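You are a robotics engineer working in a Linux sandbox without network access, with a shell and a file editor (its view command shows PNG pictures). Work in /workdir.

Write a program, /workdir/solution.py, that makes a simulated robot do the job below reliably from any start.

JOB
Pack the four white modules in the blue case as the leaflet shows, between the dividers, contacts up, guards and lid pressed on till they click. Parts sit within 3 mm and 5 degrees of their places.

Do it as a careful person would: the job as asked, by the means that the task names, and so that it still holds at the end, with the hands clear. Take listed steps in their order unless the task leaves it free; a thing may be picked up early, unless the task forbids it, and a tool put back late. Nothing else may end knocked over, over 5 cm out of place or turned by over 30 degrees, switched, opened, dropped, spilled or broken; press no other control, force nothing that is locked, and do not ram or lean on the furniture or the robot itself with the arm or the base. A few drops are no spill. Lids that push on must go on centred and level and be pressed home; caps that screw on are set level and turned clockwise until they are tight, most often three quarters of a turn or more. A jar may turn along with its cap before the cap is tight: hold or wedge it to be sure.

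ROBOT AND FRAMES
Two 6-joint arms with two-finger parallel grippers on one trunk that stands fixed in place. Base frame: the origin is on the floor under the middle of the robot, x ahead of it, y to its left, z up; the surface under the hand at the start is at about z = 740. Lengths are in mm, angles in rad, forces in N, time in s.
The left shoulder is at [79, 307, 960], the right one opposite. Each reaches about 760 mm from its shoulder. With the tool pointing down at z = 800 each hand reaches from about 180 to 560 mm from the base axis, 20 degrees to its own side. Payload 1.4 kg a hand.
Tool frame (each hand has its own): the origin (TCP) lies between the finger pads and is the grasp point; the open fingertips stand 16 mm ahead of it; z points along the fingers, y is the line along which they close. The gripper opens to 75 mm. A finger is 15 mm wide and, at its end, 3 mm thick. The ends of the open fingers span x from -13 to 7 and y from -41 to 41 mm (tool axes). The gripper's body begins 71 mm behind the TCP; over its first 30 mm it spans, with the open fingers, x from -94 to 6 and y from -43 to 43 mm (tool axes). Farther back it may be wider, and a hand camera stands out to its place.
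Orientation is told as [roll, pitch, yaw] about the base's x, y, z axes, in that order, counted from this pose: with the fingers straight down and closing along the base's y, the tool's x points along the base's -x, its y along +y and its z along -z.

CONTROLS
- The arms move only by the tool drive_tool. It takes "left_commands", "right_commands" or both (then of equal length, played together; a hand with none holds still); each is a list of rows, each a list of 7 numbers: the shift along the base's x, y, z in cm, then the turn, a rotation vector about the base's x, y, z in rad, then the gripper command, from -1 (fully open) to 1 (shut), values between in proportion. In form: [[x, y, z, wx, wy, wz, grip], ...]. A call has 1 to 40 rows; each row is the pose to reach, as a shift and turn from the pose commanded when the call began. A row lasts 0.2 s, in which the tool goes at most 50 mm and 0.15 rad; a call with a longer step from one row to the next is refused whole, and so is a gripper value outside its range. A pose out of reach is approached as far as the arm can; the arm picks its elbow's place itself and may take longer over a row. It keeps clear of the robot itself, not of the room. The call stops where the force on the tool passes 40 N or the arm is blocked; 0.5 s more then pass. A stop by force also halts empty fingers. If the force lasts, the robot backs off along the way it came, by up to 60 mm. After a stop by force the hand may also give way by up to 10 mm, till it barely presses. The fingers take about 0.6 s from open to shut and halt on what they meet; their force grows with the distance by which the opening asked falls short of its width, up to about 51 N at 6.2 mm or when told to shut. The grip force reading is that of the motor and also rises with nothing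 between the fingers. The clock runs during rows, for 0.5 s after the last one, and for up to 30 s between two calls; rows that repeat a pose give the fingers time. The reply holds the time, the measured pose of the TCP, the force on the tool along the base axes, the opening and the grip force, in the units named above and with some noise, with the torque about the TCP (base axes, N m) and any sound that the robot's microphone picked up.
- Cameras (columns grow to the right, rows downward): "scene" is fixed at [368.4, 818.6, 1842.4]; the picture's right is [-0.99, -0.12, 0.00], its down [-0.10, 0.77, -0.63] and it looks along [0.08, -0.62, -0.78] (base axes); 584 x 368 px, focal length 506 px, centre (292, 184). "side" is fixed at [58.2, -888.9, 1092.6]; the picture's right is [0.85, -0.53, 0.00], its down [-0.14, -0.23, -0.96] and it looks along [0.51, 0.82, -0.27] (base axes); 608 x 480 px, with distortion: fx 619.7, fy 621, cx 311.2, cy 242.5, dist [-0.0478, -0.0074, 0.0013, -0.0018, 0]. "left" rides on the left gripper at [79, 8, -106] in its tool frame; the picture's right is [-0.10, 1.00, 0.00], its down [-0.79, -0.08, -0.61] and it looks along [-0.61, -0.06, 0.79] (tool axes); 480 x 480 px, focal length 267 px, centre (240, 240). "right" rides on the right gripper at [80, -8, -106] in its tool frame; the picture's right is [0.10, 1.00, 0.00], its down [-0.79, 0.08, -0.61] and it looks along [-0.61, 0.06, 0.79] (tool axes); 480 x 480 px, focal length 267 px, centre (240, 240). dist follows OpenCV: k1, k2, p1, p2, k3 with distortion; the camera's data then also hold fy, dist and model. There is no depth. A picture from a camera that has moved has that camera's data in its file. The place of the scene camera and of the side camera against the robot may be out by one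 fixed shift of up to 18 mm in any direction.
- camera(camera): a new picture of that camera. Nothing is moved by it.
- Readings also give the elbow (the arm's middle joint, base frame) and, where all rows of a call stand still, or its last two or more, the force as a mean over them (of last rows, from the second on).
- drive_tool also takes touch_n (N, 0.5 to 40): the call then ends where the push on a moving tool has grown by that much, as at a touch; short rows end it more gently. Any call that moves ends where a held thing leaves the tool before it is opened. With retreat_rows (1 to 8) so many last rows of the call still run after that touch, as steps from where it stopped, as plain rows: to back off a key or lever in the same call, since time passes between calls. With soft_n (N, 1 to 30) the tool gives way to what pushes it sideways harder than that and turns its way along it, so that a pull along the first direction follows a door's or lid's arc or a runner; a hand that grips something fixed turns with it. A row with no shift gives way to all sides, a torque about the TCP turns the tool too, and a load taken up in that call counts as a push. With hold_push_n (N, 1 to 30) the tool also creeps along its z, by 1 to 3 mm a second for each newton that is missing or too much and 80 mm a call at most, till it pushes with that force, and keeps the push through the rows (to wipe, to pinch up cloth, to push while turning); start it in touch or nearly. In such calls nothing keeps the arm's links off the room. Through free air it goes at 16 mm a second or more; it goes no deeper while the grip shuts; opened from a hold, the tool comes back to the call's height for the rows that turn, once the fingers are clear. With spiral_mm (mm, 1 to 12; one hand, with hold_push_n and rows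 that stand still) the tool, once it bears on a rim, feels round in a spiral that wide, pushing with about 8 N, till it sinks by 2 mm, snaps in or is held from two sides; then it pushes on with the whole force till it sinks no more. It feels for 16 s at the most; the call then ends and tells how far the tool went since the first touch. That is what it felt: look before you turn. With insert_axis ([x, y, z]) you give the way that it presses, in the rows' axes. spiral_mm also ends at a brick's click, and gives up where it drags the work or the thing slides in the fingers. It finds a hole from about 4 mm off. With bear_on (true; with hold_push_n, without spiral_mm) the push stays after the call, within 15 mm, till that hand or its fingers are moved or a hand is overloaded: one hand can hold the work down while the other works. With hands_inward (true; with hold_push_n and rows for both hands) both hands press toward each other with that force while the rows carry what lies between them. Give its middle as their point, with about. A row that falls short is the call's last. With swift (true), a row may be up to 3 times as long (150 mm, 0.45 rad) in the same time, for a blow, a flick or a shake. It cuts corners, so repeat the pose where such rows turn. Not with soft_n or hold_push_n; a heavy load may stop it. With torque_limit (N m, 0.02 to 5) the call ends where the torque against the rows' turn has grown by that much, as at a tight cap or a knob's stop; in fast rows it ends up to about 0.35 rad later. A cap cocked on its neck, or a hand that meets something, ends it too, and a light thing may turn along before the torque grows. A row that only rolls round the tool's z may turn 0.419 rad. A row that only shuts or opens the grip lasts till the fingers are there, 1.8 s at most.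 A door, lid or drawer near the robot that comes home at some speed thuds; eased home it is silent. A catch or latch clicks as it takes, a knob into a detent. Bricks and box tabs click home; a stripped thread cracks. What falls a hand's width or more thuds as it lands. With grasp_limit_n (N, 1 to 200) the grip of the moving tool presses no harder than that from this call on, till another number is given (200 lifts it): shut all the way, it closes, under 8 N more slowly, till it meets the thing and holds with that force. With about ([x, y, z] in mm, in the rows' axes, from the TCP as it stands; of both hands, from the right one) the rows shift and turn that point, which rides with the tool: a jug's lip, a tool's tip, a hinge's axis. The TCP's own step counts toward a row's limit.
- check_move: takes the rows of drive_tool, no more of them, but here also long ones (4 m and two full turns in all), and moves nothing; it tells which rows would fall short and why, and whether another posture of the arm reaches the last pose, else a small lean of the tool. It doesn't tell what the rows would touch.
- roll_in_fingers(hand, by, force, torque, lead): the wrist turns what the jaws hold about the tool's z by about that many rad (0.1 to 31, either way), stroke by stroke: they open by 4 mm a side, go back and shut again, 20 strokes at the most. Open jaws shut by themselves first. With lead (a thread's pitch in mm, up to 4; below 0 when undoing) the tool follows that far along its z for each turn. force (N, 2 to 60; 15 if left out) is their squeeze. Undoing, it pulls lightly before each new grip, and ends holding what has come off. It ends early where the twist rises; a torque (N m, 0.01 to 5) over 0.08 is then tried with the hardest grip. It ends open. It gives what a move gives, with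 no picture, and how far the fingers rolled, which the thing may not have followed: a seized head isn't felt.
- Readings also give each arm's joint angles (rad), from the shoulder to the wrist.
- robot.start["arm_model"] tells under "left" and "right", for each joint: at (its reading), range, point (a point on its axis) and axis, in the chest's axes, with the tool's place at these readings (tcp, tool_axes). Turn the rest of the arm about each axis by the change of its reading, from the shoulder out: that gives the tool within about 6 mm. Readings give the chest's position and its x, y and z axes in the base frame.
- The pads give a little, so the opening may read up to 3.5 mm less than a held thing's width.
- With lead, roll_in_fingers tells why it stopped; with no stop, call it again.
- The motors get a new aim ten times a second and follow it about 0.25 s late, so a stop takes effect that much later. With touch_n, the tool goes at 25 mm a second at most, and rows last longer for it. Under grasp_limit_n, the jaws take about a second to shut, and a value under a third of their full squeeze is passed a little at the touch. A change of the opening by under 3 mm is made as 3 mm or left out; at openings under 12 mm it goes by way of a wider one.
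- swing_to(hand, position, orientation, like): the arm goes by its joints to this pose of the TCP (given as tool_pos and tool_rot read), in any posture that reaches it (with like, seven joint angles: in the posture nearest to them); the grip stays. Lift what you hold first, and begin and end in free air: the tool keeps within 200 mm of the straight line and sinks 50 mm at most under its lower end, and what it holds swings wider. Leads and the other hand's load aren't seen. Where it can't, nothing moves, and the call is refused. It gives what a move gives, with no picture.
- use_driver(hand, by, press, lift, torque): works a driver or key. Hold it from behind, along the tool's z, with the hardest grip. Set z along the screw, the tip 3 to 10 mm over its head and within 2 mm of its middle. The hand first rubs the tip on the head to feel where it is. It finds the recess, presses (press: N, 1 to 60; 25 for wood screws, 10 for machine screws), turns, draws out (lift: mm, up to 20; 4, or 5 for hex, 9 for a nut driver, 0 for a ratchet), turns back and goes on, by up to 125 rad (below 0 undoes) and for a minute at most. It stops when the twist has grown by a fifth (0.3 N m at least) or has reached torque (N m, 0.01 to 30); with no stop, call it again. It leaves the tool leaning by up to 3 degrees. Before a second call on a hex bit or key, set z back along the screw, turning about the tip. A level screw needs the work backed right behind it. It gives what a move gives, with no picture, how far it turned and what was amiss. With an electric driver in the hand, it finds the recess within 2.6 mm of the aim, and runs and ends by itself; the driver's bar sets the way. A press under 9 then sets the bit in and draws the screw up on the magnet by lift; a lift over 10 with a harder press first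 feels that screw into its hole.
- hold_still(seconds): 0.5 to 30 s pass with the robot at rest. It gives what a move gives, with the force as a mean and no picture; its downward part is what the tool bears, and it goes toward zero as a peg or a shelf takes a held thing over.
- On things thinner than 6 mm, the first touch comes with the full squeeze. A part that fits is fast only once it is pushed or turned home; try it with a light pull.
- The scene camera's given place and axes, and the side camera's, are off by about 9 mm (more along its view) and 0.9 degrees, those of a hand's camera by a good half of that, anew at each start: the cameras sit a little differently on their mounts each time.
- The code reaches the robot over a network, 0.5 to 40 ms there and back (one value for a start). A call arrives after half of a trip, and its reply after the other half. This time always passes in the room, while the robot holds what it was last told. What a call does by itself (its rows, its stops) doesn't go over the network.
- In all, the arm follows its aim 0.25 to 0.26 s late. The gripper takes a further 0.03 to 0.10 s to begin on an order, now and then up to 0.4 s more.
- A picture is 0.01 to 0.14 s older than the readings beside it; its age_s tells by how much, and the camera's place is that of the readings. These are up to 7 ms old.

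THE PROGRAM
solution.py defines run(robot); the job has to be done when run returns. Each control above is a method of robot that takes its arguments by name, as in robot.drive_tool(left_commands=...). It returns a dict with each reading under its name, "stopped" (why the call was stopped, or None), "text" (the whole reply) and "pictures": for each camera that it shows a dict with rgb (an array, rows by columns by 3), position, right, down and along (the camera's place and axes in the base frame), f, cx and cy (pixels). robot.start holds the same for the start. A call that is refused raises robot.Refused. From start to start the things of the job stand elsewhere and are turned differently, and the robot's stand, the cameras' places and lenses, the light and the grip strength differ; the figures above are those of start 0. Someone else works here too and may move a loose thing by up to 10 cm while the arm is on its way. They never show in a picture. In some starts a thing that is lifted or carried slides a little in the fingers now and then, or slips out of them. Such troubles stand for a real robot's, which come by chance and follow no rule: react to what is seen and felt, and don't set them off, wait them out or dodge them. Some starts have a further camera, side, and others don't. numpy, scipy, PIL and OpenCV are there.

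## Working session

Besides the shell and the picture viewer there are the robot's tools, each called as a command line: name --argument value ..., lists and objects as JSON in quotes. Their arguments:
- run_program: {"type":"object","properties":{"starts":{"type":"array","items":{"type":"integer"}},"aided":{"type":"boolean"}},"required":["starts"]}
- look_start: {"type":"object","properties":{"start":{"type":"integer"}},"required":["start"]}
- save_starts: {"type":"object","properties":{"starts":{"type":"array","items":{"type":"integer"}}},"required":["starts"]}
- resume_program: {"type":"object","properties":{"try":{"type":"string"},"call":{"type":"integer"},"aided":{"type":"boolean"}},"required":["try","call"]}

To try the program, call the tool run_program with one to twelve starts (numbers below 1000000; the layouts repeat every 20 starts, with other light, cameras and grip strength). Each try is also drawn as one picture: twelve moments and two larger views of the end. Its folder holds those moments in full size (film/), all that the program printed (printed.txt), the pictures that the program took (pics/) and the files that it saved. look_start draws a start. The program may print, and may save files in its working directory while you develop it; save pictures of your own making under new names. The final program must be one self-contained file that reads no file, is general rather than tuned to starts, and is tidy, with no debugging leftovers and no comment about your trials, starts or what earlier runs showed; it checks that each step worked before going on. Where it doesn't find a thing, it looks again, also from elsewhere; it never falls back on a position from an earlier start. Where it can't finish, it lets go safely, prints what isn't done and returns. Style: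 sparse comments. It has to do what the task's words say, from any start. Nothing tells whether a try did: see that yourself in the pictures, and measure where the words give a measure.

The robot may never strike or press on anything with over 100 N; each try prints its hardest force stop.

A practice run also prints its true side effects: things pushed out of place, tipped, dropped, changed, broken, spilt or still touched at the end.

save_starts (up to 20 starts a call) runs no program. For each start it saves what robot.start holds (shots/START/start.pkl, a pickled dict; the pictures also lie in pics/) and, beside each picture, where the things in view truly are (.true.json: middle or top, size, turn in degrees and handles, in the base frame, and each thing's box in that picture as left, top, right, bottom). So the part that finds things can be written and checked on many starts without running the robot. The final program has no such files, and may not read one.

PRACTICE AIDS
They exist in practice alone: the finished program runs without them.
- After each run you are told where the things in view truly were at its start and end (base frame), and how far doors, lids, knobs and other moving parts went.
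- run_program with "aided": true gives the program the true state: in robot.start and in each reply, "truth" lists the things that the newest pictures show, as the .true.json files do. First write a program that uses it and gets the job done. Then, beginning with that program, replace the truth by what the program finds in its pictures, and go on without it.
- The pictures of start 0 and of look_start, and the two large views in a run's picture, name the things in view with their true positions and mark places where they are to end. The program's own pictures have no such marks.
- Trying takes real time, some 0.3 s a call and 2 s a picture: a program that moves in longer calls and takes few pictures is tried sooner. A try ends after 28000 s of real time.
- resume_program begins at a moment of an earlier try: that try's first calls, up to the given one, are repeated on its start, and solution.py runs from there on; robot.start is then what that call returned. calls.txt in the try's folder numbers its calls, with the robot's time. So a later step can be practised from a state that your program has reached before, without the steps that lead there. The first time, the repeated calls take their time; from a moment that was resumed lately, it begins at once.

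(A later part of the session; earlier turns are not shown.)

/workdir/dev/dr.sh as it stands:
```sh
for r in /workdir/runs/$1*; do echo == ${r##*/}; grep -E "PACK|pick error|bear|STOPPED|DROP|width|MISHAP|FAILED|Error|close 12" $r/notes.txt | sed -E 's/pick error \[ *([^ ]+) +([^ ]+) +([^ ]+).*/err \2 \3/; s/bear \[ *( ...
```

run_program --starts '[156,99,138,121,125,140,142,144]' --aided true

```text
start 156: the program ran to its end; ended at 239 s after 165 calls; force stops 0; side effects: none; picture: runs/030_start156/film.png
truly, at the start (base frame, mm): transit case middle [532.0, -99.0, 764.0], turned -90.0 degrees; long divider middle [595.0, 180.0, 771.0], turned -90.0 degrees; long divider middle [640.0, 180.0, 771.0], turned -90.0 degrees; cross divider middle [550.0, 180.0, 771.0], turned -90.0 degrees; white module middle [543.0, -248.0, 772.0], turned 3.0 degrees; white module middle [429.0, -293.0, 772.0], turned -8.0 degrees; white module middle [460.0, -396.0, 772.0], turned -6.0 degrees; white module middle [429.0, -485.0, 772.0], turned 124.0 degrees; contact guard middle [387.0, -2.0, 746.0], turned -29.0 degrees; contact guard middle [356.0, 134.0, 746.0], turned -38.0 degrees; contact guard middle [347.0, 209.0, 746.0], turned -2.0 degrees; contact guard middle [461.0, 195.0, 746.0], turned 35.0 degrees; case lid middle [700.0, -373.0, 773.0], turned -94.0 degrees
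truly, at the end (base frame, mm): transit case middle [532.0, -99.0, 764.0], turned -90.0 degrees; long divider middle [360.0, 468.0, 744.0], turned -89.0 degrees; long divider middle [382.0, 460.0, 741.0], turned -87.0 degrees; cross divider middle [550.0, 180.0, 771.0], turned -90.0 degrees; white module middle [543.0, -248.0, 772.0], turned 3.0 degrees; white module middle [429.0, -293.0, 772.0], turned -8.0 degrees; white module middle [460.0, -396.0, 772.0], turned -6.0 degrees; white module middle [429.0, -485.0, 772.0], turned 124.0 degrees; contact guard middle [387.0, -2.0, 746.0], turned -29.0 degrees; contact guard middle [356.0, 134.0, 746.0], turned -38.0 degrees; contact guard middle [347.0, 209.0, 746.0], turned -2.0 degrees; contact guard middle [461.0, 195.0, 746.0], turned 35.0 degrees; case lid middle [700.0, -373.0, 773.0], turned -94.0 degrees

start 99: the program ran to its end; ended at 205 s after 130 calls; force stops 0; side effects: none; picture: runs/030_start99/film.png
truly, at the start (base frame, mm): transit case middle [540.0, -85.0, 764.0], turned -83.0 degrees; long divider middle [595.0, 180.0, 771.0], turned -90.0 degrees; long divider middle [640.0, 180.0, 771.0], turned -90.0 degrees; cross divider middle [550.0, 180.0, 771.0], turned -90.0 degrees; white module middle [420.0, -258.0, 772.0], turned -33.0 degrees; white module middle [497.0, -340.0, 772.0], turned -1.0 degrees; white module middle [479.0, -414.0, 772.0], turned -10.0 degrees; white module middle [529.0, -493.0, 772.0], turned 14.0 degrees; contact guard middle [385.0, -18.0, 746.0], turned 11.0 degrees; contact guard middle [412.0, 93.0, 746.0], turned 15.0 degrees; contact guard middle [407.0, 230.0, 746.0], turned 7.0 degrees; contact guard middle [461.0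, 299.0, 746.0], turned 8.0 degrees; case lid middle [673.0, -381.0, 773.0], turned -80.0 degrees
truly, at the end (base frame, mm): transit case middle [540.0, -85.0, 764.0], turned -83.0 degrees; long divider middle [344.0, 457.0, 743.0], turned -88.0 degrees; long divider middle [390.0, 464.0, 741.0], turned -91.0 degrees; cross divider middle [550.0, 180.0, 771.0], turned -90.0 degrees; white module middle [420.0, -258.0, 772.0], turned -33.0 degrees; white module middle [497.0, -340.0, 772.0], turned -1.0 degrees; white module middle [479.0, -414.0, 772.0], turned -10.0 degrees; white module middle [529.0, -493.0, 772.0], turned 14.0 degrees; contact guard middle [385.0, -18.0, 746.0], turned 11.0 degrees; contact guard middle [412.0, 93.0, 746.0], turned 15.0 degrees; contact guard middle [407.0, 230.0, 746.0], turned 7.0 degrees; contact guard middle [461.0, 299.0, 746.0], turned 8.0 degrees; case lid middle [673.0, -381.0, 773.0], turned -80.0 degrees

start 138: the program ran to its end; ended at 196 s after 120 calls; force stops 0; side effects: none; picture: runs/030_start138/film.png
truly, at the start (base frame, mm): transit case middle [581.0, -82.0, 764.0], turned -161.0 degrees; long divider middle [595.0, 180.0, 771.0], turned -90.0 degrees; long divider middle [640.0, 180.0, 771.0], turned -90.0 degrees; cross divider middle [550.0, 180.0, 771.0], turned -90.0 degrees; white module middle [387.0, -217.0, 772.0], turned -2.0 degrees; white module middle [385.0, -335.0, 772.0], turned -35.0 degrees; white module middle [433.0, -415.0, 772.0], turned -7.0 degrees; white module middle [393.0, -494.0, 772.0], turned -24.0 degrees; contact guard middle [399.0, -44.0, 746.0], turned -34.0 degrees; contact guard middle [381.0, 33.0, 746.0], turned 26.0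 degrees; contact guard middle [387.0, 149.0, 746.0], turned -4.0 degrees; contact guard middle [462.0, 285.0, 746.0], turned 168.0 degrees; case lid middle [624.0, -341.0, 773.0], turned -97.0 degrees
truly, at the end (base frame, mm): transit case middle [581.0, -82.0, 764.0], turned -161.0 degrees; long divider middle [363.0, 473.0, 741.0], turned -92.0 degrees; long divider middle [418.0, 472.0, 741.0], turned -89.0 degrees; cross divider middle [550.0, 180.0, 771.0], turned -90.0 degrees; white module middle [387.0, -217.0, 772.0], turned -2.0 degrees; white module middle [385.0, -335.0, 772.0], turned -35.0 degrees; white module middle [433.0, -415.0, 772.0], turned -7.0 degrees; white module middle [393.0, -494.0, 772.0], turned -24.0 degrees; contact guard middle [399.0, -44.0, 746.0], turned -34.0 degrees; contact guard middle [381.0, 33.0, 746.0], turned 26.0 degrees; contact guard middle [387.0, 149.0, 746.0], turned -4.0 degrees; contact guard middle [462.0, 285.0, 746.0], turned 168.0 degrees; case lid middle [624.0, -341.0, 773.0], turned -97.0 degrees

start 121: the program ran to its end; ended at 181 s after 113 calls; force stops 0; side effects: none; picture: runs/030_start121/film.png
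truly, at the start (base frame, mm): transit case middle [585.0, -105.0, 764.0], turned -152.0 degrees; long divider middle [595.0, 180.0, 771.0], turned -90.0 degrees; long divider middle [640.0, 180.0, 771.0], turned -90.0 degrees; cross divider middle [550.0, 180.0, 771.0], turned -90.0 degrees; white module middle [389.0, -211.0, 772.0], turned 7.0 degrees; white module middle [439.0, -289.0, 772.0], turned 3.0 degrees; white module middle [417.0, -394.0, 772.0], turned -6.0 degrees; white module middle [445.0, -466.0, 772.0], turned 26.0 degrees; contact guard middle [384.0, -20.0, 746.0], turned -27.0 degrees; contact guard middle [373.0, 119.0, 746.0], turned -115.0 degrees; contact guard middle [454.0, 205.0, 746.0], turned 10.0 degrees; contact guard middle [355.0, 236.0, 746.0], turned -11.0 degrees; case lid middle [602.0, -377.0, 773.0], turned -93.0 degrees
truly, at the end (base frame, mm): transit case middle [585.0, -105.0, 764.0], turned -152.0 degrees; long divider middle [375.0, 457.0, 741.0], turned -92.0 degrees; long divider middle [425.0, 452.0, 741.0], turned -90.0 degrees; cross divider middle [550.0, 180.0, 771.0], turned -90.0 degrees; white module middle [389.0, -211.0, 772.0], turned 7.0 degrees; white module middle [439.0, -289.0, 772.0], turned 3.0 degrees; white module middle [417.0, -394.0, 772.0], turned -6.0 degrees; white module middle [445.0, -466.0, 772.0], turned 26.0 degrees; contact guard middle [384.0, -20.0, 746.0], turned -27.0 degrees; contact guard middle [373.0, 119.0, 746.0], turned -115.0 degrees; contact guard middle [454.0, 205.0, 746.0], turned 10.0 degrees; contact guard middle [355.0, 236.0, 746.0], turned -11.0 degrees; case lid middle [602.0, -377.0, 773.0], turned -93.0 degrees

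start 125: the program ran to its end; ended at 204 s after 136 calls; force stops 0; side effects: none; picture: runs/030_start125/film.png
truly, at the start (base frame, mm): transit case middle [573.0, -143.0, 764.0], turned 50.0 degrees; long divider middle [595.0, 130.0, 771.0], turned -90.0 degrees; long divider middle [640.0, 130.0, 771.0], turned -90.0 degrees; cross divider middle [550.0, 130.0, 771.0], turned -90.0 degrees; white module middle [392.0, -251.0, 772.0], turned 9.0 degrees; white module middle [441.0, -363.0, 772.0], turned -22.0 degrees; white module middle [466.0, -458.0, 772.0], turned 17.0 degrees; white module middle [494.0, -569.0, 772.0], turned 11.0 degrees; contact guard middle [361.0, -108.0, 746.0], turned -1.0 degrees; contact guard middle [536.0, 31.0, 746.0], turned -8.0 degrees; contact guard middle [363.0, 141.0, 746.0], turned 21.0 degrees; contact guard middle [445.0, 167.0, 746.0], turned -46.0 degrees; case lid middle [604.0, -395.0, 773.0], turned -91.0 degrees
truly, at the end (base frame, mm): transit case middle [573.0, -143.0, 764.0], turned 50.0 degrees; long divider middle [374.0, 459.0, 743.0], turned -93.0 degrees; long divider middle [421.0, 449.0, 741.0], turned -88.0 degrees; cross divider middle [550.0, 130.0, 771.0], turned -90.0 degrees; white module middle [392.0, -251.0, 772.0], turned 9.0 degrees; white module middle [441.0, -363.0, 772.0], turned -22.0 degrees; white module middle [466.0, -458.0, 772.0], turned 17.0 degrees; white module middle [494.0, -569.0, 772.0], turned 11.0 degrees; contact guard middle [361.0, -108.0, 746.0], turned -1.0 degrees; contact guard middle [536.0, 31.0, 746.0], turned -8.0 degrees; contact guard middle [363.0, 141.0, 746.0], turned 21.0 degrees; contact guard middle [445.0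, 167.0, 746.0], turned -46.0 degrees; case lid middle [604.0, -395.0, 773.0], turned -91.0 degrees

start 140: the program ran to its end; ended at 186 s after 121 calls; force stops 0; side effects: none; picture: runs/030_start140/film.png
truly, at the start (base frame, mm): transit case middle [572.0, -127.0, 764.0], turned -23.0 degrees; long divider middle [595.0, 180.0, 771.0], turned -90.0 degrees; long divider middle [640.0, 180.0, 771.0], turned -90.0 degrees; cross divider middle [550.0, 180.0, 771.0], turned -90.0 degrees; white module middle [418.0, -283.0, 772.0], turned 10.0 degrees; white module middle [461.0, -351.0, 772.0], turned -2.0 degrees; white module middle [453.0, -411.0, 772.0], turned -12.0 degrees; white module middle [453.0, -525.0, 772.0], turned 14.0 degrees; contact guard middle [510.0, 27.0, 746.0], turned 35.0 degrees; contact guard middle [407.0, 44.0, 746.0], turned 127.0 degrees; contact guard middle [370.0, 199.0, 746.0], turned -29.0 degrees; contact guard middle [401.0, 320.0, 746.0], turned 12.0 degrees; case lid middle [612.0, -422.0, 773.0], turned -97.0 degrees
truly, at the end (base frame, mm): transit case middle [572.0, -127.0, 764.0], turned -23.0 degrees; long divider middle [376.0, 468.0, 741.0], turned -94.0 degrees; long divider middle [426.0, 469.0, 741.0], turned -92.0 degrees; cross divider middle [550.0, 180.0, 771.0], turned -90.0 degrees; white module middle [418.0, -283.0, 772.0], turned 10.0 degrees; white module middle [461.0, -351.0, 772.0], turned -2.0 degrees; white module middle [453.0, -411.0, 772.0], turned -12.0 degrees; white module middle [453.0, -525.0, 772.0], turned 14.0 degrees; contact guard middle [510.0, 27.0, 746.0], turned 35.0 degrees; contact guard middle [407.0, 44.0, 746.0], turned 127.0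 degrees; contact guard middle [370.0, 199.0, 746.0], turned -29.0 degrees; contact guard middle [401.0, 320.0, 746.0], turned 12.0 degrees; case lid middle [612.0, -422.0, 773.0], turned -97.0 degrees

start 142: the program ran to its end; ended at 183 s after 120 calls; force stops 0; side effects: none; picture: runs/030_start142/film.png
truly, at the start (base frame, mm): transit case middle [594.0, -58.0, 764.0], turned -102.0 degrees; long divider middle [595.0, 230.0, 771.0], turned -90.0 degrees; long divider middle [640.0, 230.0, 771.0], turned -90.0 degrees; cross divider middle [550.0, 230.0, 771.0], turned -90.0 degrees; white module middle [392.0, -204.0, 772.0], turned 10.0 degrees; white module middle [483.0, -273.0, 772.0], turned 7.0 degrees; white module middle [483.0, -360.0, 772.0], turned -168.0 degrees; white module middle [373.0, -436.0, 772.0], turned -1.0 degrees; contact guard middle [466.0, 48.0, 746.0], turned 1.0 degrees; contact guard middle [368.0, 85.0, 746.0], turned 7.0 degrees; contact guard middle [431.0, 217.0, 746.0], turned -20.0 degrees; contact guard middle [419.0, 302.0, 746.0], turned 19.0 degrees; case lid middle [625.0, -330.0, 773.0], turned -92.0 degrees
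truly, at the end (base frame, mm): transit case middle [594.0, -58.0, 764.0], turned -102.0 degrees; long divider middle [362.0, 465.0, 741.0], turned -89.0 degrees; long divider middle [419.0, 463.0, 741.0], turned -89.0 degrees; cross divider middle [550.0, 230.0, 771.0], turned -90.0 degrees; white module middle [392.0, -204.0, 772.0], turned 10.0 degrees; white module middle [483.0, -273.0, 772.0], turned 7.0 degrees; white module middle [483.0, -360.0, 772.0], turned -168.0 degrees; white module middle [373.0, -436.0, 772.0], turned -1.0 degrees; contact guard middle [466.0, 48.0, 746.0], turned 1.0 degrees; contact guard middle [368.0, 85.0, 746.0], turned 7.0 degrees; contact guard middle [431.0, 217.0, 746.0], turned -20.0 degrees; contact guard middle [419.0, 302.0, 746.0], turned 19.0 degrees; case lid middle [625.0, -330.0, 773.0], turned -92.0 degrees

start 144: the program ran to its end; ended at 185 s after 120 calls; force stops 0; side effects: none; picture: runs/030_start144/film.png
truly, at the start (base frame, mm): transit case middle [572.0, -44.0, 764.0], turned -10.0 degrees; long divider middle [595.0, 230.0, 771.0], turned -90.0 degrees; long divider middle [640.0, 230.0, 771.0], turned -90.0 degrees; cross divider middle [550.0, 230.0, 771.0], turned -90.0 degrees; white module middle [492.0, -210.0, 772.0], turned 36.0 degrees; white module middle [465.0, -291.0, 772.0], turned -2.0 degrees; white module middle [483.0, -342.0, 772.0], turned 4.0 degrees; white module middle [537.0, -478.0, 772.0], turned -19.0 degrees; contact guard middle [387.0, 67.0, 746.0], turned 3.0 degrees; contact guard middle [402.0, 205.0, 746.0], turned -6.0 degrees; contact guard middle [404.0, 274.0, 746.0], turned 21.0 degrees; contact guard middle [385.0,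 348.0, 746.0], turned -28.0 degrees; case lid middle [612.0, -278.0, 773.0], turned -90.0 degrees
truly, at the end (base frame, mm): transit case middle [572.0, -44.0, 764.0], turned -10.0 degrees; long divider middle [360.0, 458.0, 748.0], turned -98.0 degrees; long divider middle [432.0, 455.0, 741.0], turned -85.0 degrees; cross divider middle [550.0, 230.0, 771.0], turned -90.0 degrees; white module middle [492.0, -210.0, 772.0], turned 36.0 degrees; white module middle [465.0, -291.0, 772.0], turned -2.0 degrees; white module middle [483.0, -342.0, 772.0], turned 4.0 degrees; white module middle [537.0, -478.0, 772.0], turned -19.0 degrees; contact guard middle [387.0, 67.0, 746.0], turned 3.0 degrees; contact guard middle [402.0, 205.0, 746.0], turned -6.0 degrees; contact guard middle [404.0, 274.0, 746.0], turned 21.0 degrees; contact guard middle [386.0, 347.0, 746.0], turned -27.0 degrees; case lid middle [612.0, -278.0, 773.0], turned -90.0 degrees
```

```bash
cd /workdir; sh dev/dr.sh 030
```

```text
== 030_start121

PACK left [647.4 186.   748.2] -20;close 12 4.5 16.8;err 0.6 -1.4;(0.,3.6) 0.2 1.0 w4.5 17;(0.3,3.7) 0.0 0.5 w4.5 16;(0.7,3.8) 0.0 0.4 w4.5 17;(1.1,3.9) 0.5 4.2 w4.7 9;(0.7,3.9) 1.1 3.7 w4.9 11;(0.3,3.9) 0.2 2.6 w4.7 10;(0.,4.) 0.0 0.8 w2.5 49;close 12 3.1 12.6;(0.3,3.9) 0.3 1.7 w3.1 12;(0.3,3.9) 1.6 3.8 w3.2 13;(0.,4.) 0.2 5.3 w2.2 50;(0.,4.) 10.2 10.6 w2.2 49;DROP True [-0.4 -0.0  2.5 -0.0 -0.0 -0.  ];
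PACK left [598.1 189.8 748.1] -8;close 12 2.9 21.4;close 12 3.1 12.0;err 1.8 0.9;(0.,3.6) 0.1 0.4 w3.1 11;(0.4,3.7) 0.0 0.0 w3.1 11;(0.7,3.8) 0.3 0.4 w3.1 11;(1.1,3.9) -0.8 5.2 w2.9 11;(0.7,3.9) -0.4 2.1 w2.9 10;(0.7,3.9) 0.1 3.0 w2.9 9;(0.,4.) 5.0 6.2 w2.2 50;(0.,4.) 6.9 9.6 w2.2 49;DROP True [-0.8 -0.0 -0.7  0.0  0.0 -0.  ];
== 030_start125

PACK left [644.6 125.0 748.3] -22;close 12 6.2 33.0;close 12 4.5 12.8;err 0.4 -3.4;(0.,3.6) 0.1 0.8 w4.5 13;(0.3,3.7) 0.0 0.4 w4.5 12;(0.7,3.8) 0.1 0.2 w4.5 13;(1.1,3.9) 0.1 0.2 w4.5 12;(1.4,4.) 0.2 0.5 w4.5 13;(1.8,4.1) 0.0 0.5 w4.5 13;(2.2,4.2) 0.2 0.7 w4.5 12;(2.6,4.3) 1.8 2.6 w4.8 14;(2.6,4.3) 1.4 2.6 w4.8 13;(2.6,4.3) 1.8 2.5 w4.8 14;(0.,4.) -0.1 0.4 w2.9 55;close 12 3.4 12.7;(0.3,4.3) 1.0 4.4 w3.4 13;(0.,4.3) 1.8 5.3 w3.4 13;(0.,4.) -0.1 0.3 w2.2 54;close 12 2.7 12.7;(0.,4.3) 9.3 12.8 w2.7 12;DROP True [ 1.5 -0.4  4.6 -0.0 -0.0  0.0];
PACK left [597.6 128.3 748.2 ] -10;close 12 3.4 12.7;err 1.9 0.2;(0.,3.6) 0.3 1. w3.4 13;(0.3,3.7) 0.0 0.4 w3.4 13;(0.7,3.8) 0.0 0.2 w3.4 13;(1.1,3.9) 0.2 0.2 w3.4 13;(1.5,4.) -0.0 0.1 w3.4 12;(1.9,4.1) -0.5 2.7 w3.2 12;(1.9,4.1) -0.2 4.1 w3.1 12;(1.5,4.1) -0.7 2.3 w2.9 10;(0.,4.) 0.0 3.8 w2.1 54;(0.,4.) 1.1 3.6 w2.1 55;(0.,4.) 8.2 11.8 w2.1 55;DROP True [ 0.7 -0.2 -0.    0.0  0.0  0.  ];
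== 030_start138

PACK left [644.7 167.8 748.2] -20;close 12 5.1 11.6;err 1.1 -0.4;(0.,3.6) 0.3 0.6 w5.1 11;(0.3,3.7) 0.3 0.6 w5.1 11;(0.7,3.8) -0.2 -0.0 w5.1 12;(1.1,3.9) -0.0 0.0 w5.1 11;(1.5,4.) 0.8 3.1 w5.1 11;(1.1,4.) -0.7 2.6 w4.7 10;(1.1,4.) 0.1 2.0 w4.7 10;(1.1,4.) 0.0 0.9 w4.7 10;(0.,4.) -0.0 1.0 w3.1 54;close 12 3.5 13.1;(0.3,4.1) 0.1 1.3 w3.5 13;(0.3,4.1) -0.5 0.9 w3.5 12;(0.7,4.2) 0.5 4.2 w3.5 12;(0.,4.) 0.2 4.2 w2.0 53;(0.,4.) 4.4 6.8 w2.0 53;DROP True [ 0.0  0.0  1.1  0.   -0.0  0.  ];
PACK left [599.0 168.5  748.1] -10;close 12 3.1 21.4;close 12 3.1 12.2;err 1.5 0.2;(0.,3.6) 0.1 0.3 w3.1 13;(0.3,3.7) 0.1 0.1 w3.1 13;(0.7,3.8) -0. -0. w3.1 12;(1.1,3.9) -0.0 0.2 w3.1 12;(1.5,4.) 0.6 0.9 w3.1 12;(1.9,4.1) -0.8 3.4 w3.1 11;(1.5,4.1) -0.1 5.3 w2.7 10;(0.,4.) 0.1 3.8 w2.0 53;(0.,4.) 3.2 5.7 w2.0 54;(0.,4.) 5.3 8.8 w2.0 54;DROP True [-0.4  0.   -0.2  0.0 -0.    0.  ];
== 030_start140

PACK left [636.0 171.8 748.2] -18;close 12 5.4 11.1;err 1.2 1.5;(0.,3.6) 0.3 0.7 w5.4 11;(0.3,3.7) 0.0 0.1 w5.4 11;(0.7,3.8) 0.4 0.2 w5.4 11;(1.1,3.9) 0.2 0.4 w5.3 11;(1.5,4.) 0.1 4.0 w5.2 11;(1.1,4.) -0.7 6.3 w4.9 8;(0.,4.) -0.5 0.6 w2.6 51;close 12 2.9 12.1;(0.3,4.) 0.1 0.9 w2.8 12;(0.7,4.1) -0.1 2.3 w2.8 12;(0.7,4.1) 14.5 15.9 w2.8 11;DROP True [ 0.1  0.6 -0.5  0.0 -0.0  0.0];
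PACK left [593.3 169.1 748.  ] -8;close 12 2.8 12.5;close 12 2.8 12.4;close 12 2.9 11.7;err 1.7 -1.7;(0.,3.6) 0.3 4.4 w2.9 12;(0.,3.6) -0.7 2.4 w2.8 11;(0.,3.6) -0.4 2.0 w2.8 12;(0.,3.6) 0.2 3.6 w2.8 11;(0.,4.) 4.6 8.7 w2.2 50;(0.,4.) 7.9 17.5 w2.2 50;DROP True [-0.2  0.0  1.9  0.0 -0.0  0.0];
== 030_start142

PACK left [646.2 223.3 748.4] -20;close 12 5.2 14.7;err 1.0 0.3;(0.,3.6) 0.2 0.5 w5.2 13;(0.3,3.7) 0.2 0.4 w5.2 14;(0.7,3.8) -0.0 0. w5.2 14;(1.1,3.9) 0.0 0.2 w5.2 14;(1.5,4.) 0.0 0.1 w5.2 14;(1.8,4.1) -0.1 0.1 w5.2 13;(2.2,4.2) -0.2 0.3 w5.0 13;(2.6,4.3) 0.2 0.2 w5.2 14;(0.,4.4) 0.0 0.1 w5.0 13;(0.3,4.5) -0.1 0.0 w5.0 13;(0.7,4.6) -0.1 0.2 w5.0 14;(1.1,4.7) 0.0 0.0 w5.0 14;(1.5,4.8) -0.0 -0.0 w5.0 14;(1.8,4.9) 0.0 0.4 w5.0 14;(2.2,5.) 0.4 0.4 w5.0 13;(2.6,5.1) -0.2 0.1 w5.0 13;(0.,5.2) -0.4 -0.0 w5.0 13;(0.3,5.3) -0.4 0.0 w5.0 13;(0.7,5.4) 0.4 0.3 w5.0 13;(1.1,5.5) -0.2 0.2 w5.0 13;(1.5,5.6) 0.3 0.8 w5.0 13;(1.8,5.7) -0.2 2.3 w4.8 12;(1.8,5.7) 0.3 3.9 w4.8 12;(0.,4.) -0.7 1.0 w3.2 59;close 12 3.2 14.2;(0.3,5.7) 0.0 1.0 w3.2 13;(0.7,5.8) -0.9 2.8 w3.0 12;(0.7,5.8) 9.1 10.1 w2.8 11;DROP True [ 0.8  0.1  0.6  0.   -0.0 -0.  ];
PACK left [600.3 223.9 748.1] -10;close 12 3.4 8.9;err 1.2 0.2;(0.,3.6) 0.0 0.5 w3.4 9;(0.3,3.7) 0.0 0.0 w3.4 9;(0.7,3.8) 0.0 0.0 w3.4 10;(1.1,3.9) 0.3 0.4 w3.4 10;(1.5,4.) -0.0 0.0 w3.4 9;(1.9,4.1) 0.2 2.6 w3.4 9;(1.9,4.1) 0.2 3.5 w3.4 9;(1.5,4.1) -1.0 0.9 w3.2 8;(1.9,4.2) 18.2 14.1 w2.6 14;DROP True [-0.3   0.1  0.0  0.   -0.0 -0.  ];
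== 030_start144

PACK left [639.3 236.3 748.1] -18;close 12 4.9 11.4;err 0.8 -0.6;(0.,3.6) 0.2 0.6 w4.9 11;(0.3,3.7) 0.2 0.4 w4.9 11;(0.7,3.8) -0.1 0.3 w4.9 10;(1.1,3.9) 0.0 0.2 w4.9 10;(1.5,4.) 0.2 0.7 w4.9 10;(1.9,4.1) -0.1 1.6 w4.9 10;(1.9,4.1) -0.5 -0.3 w4.6 9;(2.2,4.2) 0.1 0.3 w4.6 10;(2.6,4.3) 0.7 3.4 w4.9 11;(2.2,4.3) 0.8 1.6 w4.9 11;(2.2,4.3) 0.8 2.8 w4.9 11;(0.,4.) -0.0 1.2 w3.0 50;close 12 3.5 12.7;(0.3,4.3) 0.2 0.9 w3.5 12;(0.7,4.4) 0.3 1.3 w3.5 12;(0.7,4.4) 0.3 2.7 w3.5 12;(0.,4.) 0.1 0.6 w2.2 50;close 12 2.7 12.7;(0.3,4.4) 1.2 5.7 w2.7 13;(0.,4.) 0.0 0.6 w2.2 50;close 12 2.7 12.6;(0.,4.4) 8.4 9.0 w2.7 13;DROP True [ 0.3 -0.1  1.1 -0.   -0.0  0.0];
PACK left [599.3 231.7 747.9] -10;close 12 3.2 12.3;err 1.3 -0.1;(0.,3.6) 0.2 0.3 w3.2 12;(0.4,3.7) 0.0 0.0 w3.2 12;(0.7,3.8) -0.3 0.9 w3.2 11;(1.1,3.9) 0.0 0.1 w3.2 12;(1.5,4.) -0.0 1.0 w3.0 11;(1.9,4.1) 0.1 0.4 w3.0 11;(2.3,4.2) 1.2 6.1 w3.2 11;(1.9,4.2) -1.8 1.6 w3.0 10;(0.,4.) 0.4 4.1 w2.2 50;(0.,4.) 7.5 8.3 w2.2 49;(0.,4.) 10.7 11.6 w2.2 50;DROP True [-0.7 -0.2  -0.0 -0.    0.    0.  ];
== 030_start156

PACK left [639.6 175.4 748.0] -18;close 12 5.9 12.0;close 12 4.4 12.4;err 1.1 -2.1;(0.,3.6) 0.1 1.0 w4.4 13;(0.3,3.7) -0.1 0.1 w4.4 13;(0.7,3.8) 0.2 0.8 w4.4 11;(1.1,3.9) -0.0 1.2 w4.2 11;(1.1,3.9) 1.0 1.9 w4.2 12;(1.1,3.9) 4.4 4.9 w4.2 9;(0.,4.) -0.0 0.9 w2.3 51;close 12 2.7 13.1;(0.3,3.9) 4.4 6.8 w2.9 14;(0.,4.) 0.0 2.7 w2.1 52;STOPPED the held thing left the tool;(0.,4.) 10.8 15.9 w0.0 40;width 0.0;MISHAP the long divider did not come with the fingers;
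PACK left [643.8 168.9 747.9] -20;close 12 4.0 20.0;close 12 4.0 11.6;err 4.3 -0.4;(0.,3.6) 0.2 1.2 w4.0 11;(0.,3.6) 0.0 0.2 w4.0 11;(0.3,3.7) 0.2 0.2 w4.0 11;(0.7,3.8) -1.1 1.6 w3.8 10;(0.7,3.8) 0.7 4.2 w4.0 11;(0.3,3.8) 0.7 3.3 w4.0 11;(0.,4.) 0.0 0.9 w2.3 51;close 12 2.7 13.7;(0.,3.8) 0.4 2.9 w2.7 13;(0.,3.8) -0.0 1.1 w2.7 13;(0.3,3.9) -0.3 1.7 w2.7 13;(0.,4.) 0.3 3.9 w1.9 52;(0.,4.) -0.0 0.9 w1.9 51;close 12 2.5 13.4;(0.3,3.9) 9.4 11.6 w2.5 13;DROP True [-0.6  0.3   1.5  0.0 -0.0 -0.  ];
PACK left [599.4 168.5 748.2] -10;close 12 3.4 8.8;err 1.9 -0.2;(0.,3.6) 0.3 0.4 w3.4 8;(0.3,3.7) 0.0 0.4 w3.4 8;(0.7,3.8) -0.2 3.9 w3.4 8;(0.3,3.8) -0.6 4.2 w3.1 7;(0.,3.8) 3.5 11.3 w2.7 12;(0.,4.) 5.9 11.3 w2.1 52;DROP True [-1.0  0.5  0.3  0.0 -0.   -0.  ];
== 030_start99

PACK left [653.6  168.5 748.6] -22;close 12 5.5 12.2;err 0.7 1.2;(0.,3.6) 0.1 0.3 w5.7 12;(0.3,3.7) 0.8 0.5 w5.7 12;(0.7,3.8) -0.1 -0.0 w5.7 12;(1.1,3.9) -0. 0.0 w5.5 12;(1.4,4.) 0.0 0.3 w5.5 12;(1.8,4.1) 0.3 1.3 w5.5 11;(1.8,4.1) -0.2 0.4 w5.5 11;(2.2,4.2) -0.4 0.0 w5.5 11;(2.6,4.3) 0.5 0.9 w5.5 11;(0.,4.4) -0.5 0.8 w5.3 10;(0.3,4.5) -0.3 0.8 w5.3 10;(0.7,4.6) -0.1 3.2 w5.1 9;(0.3,4.6) 0.1 4.1 w5.1 9;(0.,4.) 0.4 1.4 w3.5 52;close 12 4.0 13.3;(0.,4.6) 0.4 1.0 w4.0 13;(0.3,4.7) 0.1 3.8 w3.7 12;(0.,4.) -1.1 0.4 w2.2 51;close 12 2.6 13.1;(0.,4.7) 5.1 9.1 w2.6 13;DROP True [ 0.9   0.0 -0.1  0.   -0.0 -0.  ];
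PACK left [607.4 169.9 748.8] -12;close 12 3.3 18.7;close 12 3.5 12.5;err 1.0 0.4;(0.,3.6) 0.7 1.0 w3.5 12;(0.3,3.7) -0.1 -0.0 w3.5 12;(0.7,3.8) 0.2 0.4 w3.5 12;(1.1,3.9) -0.3 -0.0 w3.3 12;(1.5,4.) 0.2 1.5 w3.3 11;(1.5,4.) -0.0 0.3 w3.3 11;(1.9,4.1) 0.2 0.6 w3.3 11;(2.3,4.2) 0.4 1.8 w3.5 11;(2.3,4.2) 0.4 2.6 w3.5 13;(2.3,4.2) 0.8 1.8 w3.5 13;(0.,4.) 0.4 0.5 w2.2 52;close 12 2.6 12.5;(0.3,4.2) 1.0 4.1 w2.6 13;(0.,4.2) 7.7 10.9 w2.6 13;DROP True [-0.1  0.0 -0.0  0.   -0.0 -0.  ];
```

```bash
cd /workdir && ls && ls src dev && wc -l src/* && cat dev/build.py
```

```text
dev
pics
runs
shots
solution.py
src
start0
view
dev:
an1.py
an2.py
an3.py
base0.py
base1.py
bl.py
build.py
cal_case.pkl
cal_guard.pkl
cal_lid.pkl
cal_module.pkl
cal_rack.pkl
calib.py
cmd.py
data.py
dr.sh
ed.py
fake.py
fr.py
geo.py
gf.py
jl.py
kd.pkl
kin.py
lay.py
layouts.py
lib.py
mont.py
n.sh
old.py
plot.py
rec.py
replay.py
s.sh
sh.py
shapes0.py
src17
src19
st.py
t1.py
t10.py
t11.py
t12.py
t13.py
t14.py
t15.py
t2.py
t3.py
t4.py
t5.py
t6.py
t7.py
t8.py
t9.py
tx.py
vis0.py
x1.py
x2.py
x3.py
x4.py
zoom.py

src:
a_math.py
b_shapes.py
c_vision.py
d_arm.py
e_filter.py
f_hand.py
g_world.py
h_plans.py
i_job.py
   75 src/a_math.py
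   98 src/b_shapes.py
  260 src/c_vision.py
  175 src/d_arm.py
  147 src/e_filter.py
  235 src/f_hand.py
  134 src/g_world.py
  138 src/h_plans.py
  401 src/i_job.py
 1663 total
import sys,glob
parts=[open(f).read().strip('\n') for f in sorted(glob.glob('/workdir/src/*.py'))]
if len(sys.argv)>1: parts+=[open(f'/workdir/dev/{n}').read() for n in sys.argv[1].split(',')]
else: parts=['\n'.join(l for l in p.split('\n') if not l.strip().startswith('note(')) for p in parts]
open('/workdir/solution.py','w').write('\n\n\n'.join(parts).rstrip('\n')+'\n')
```

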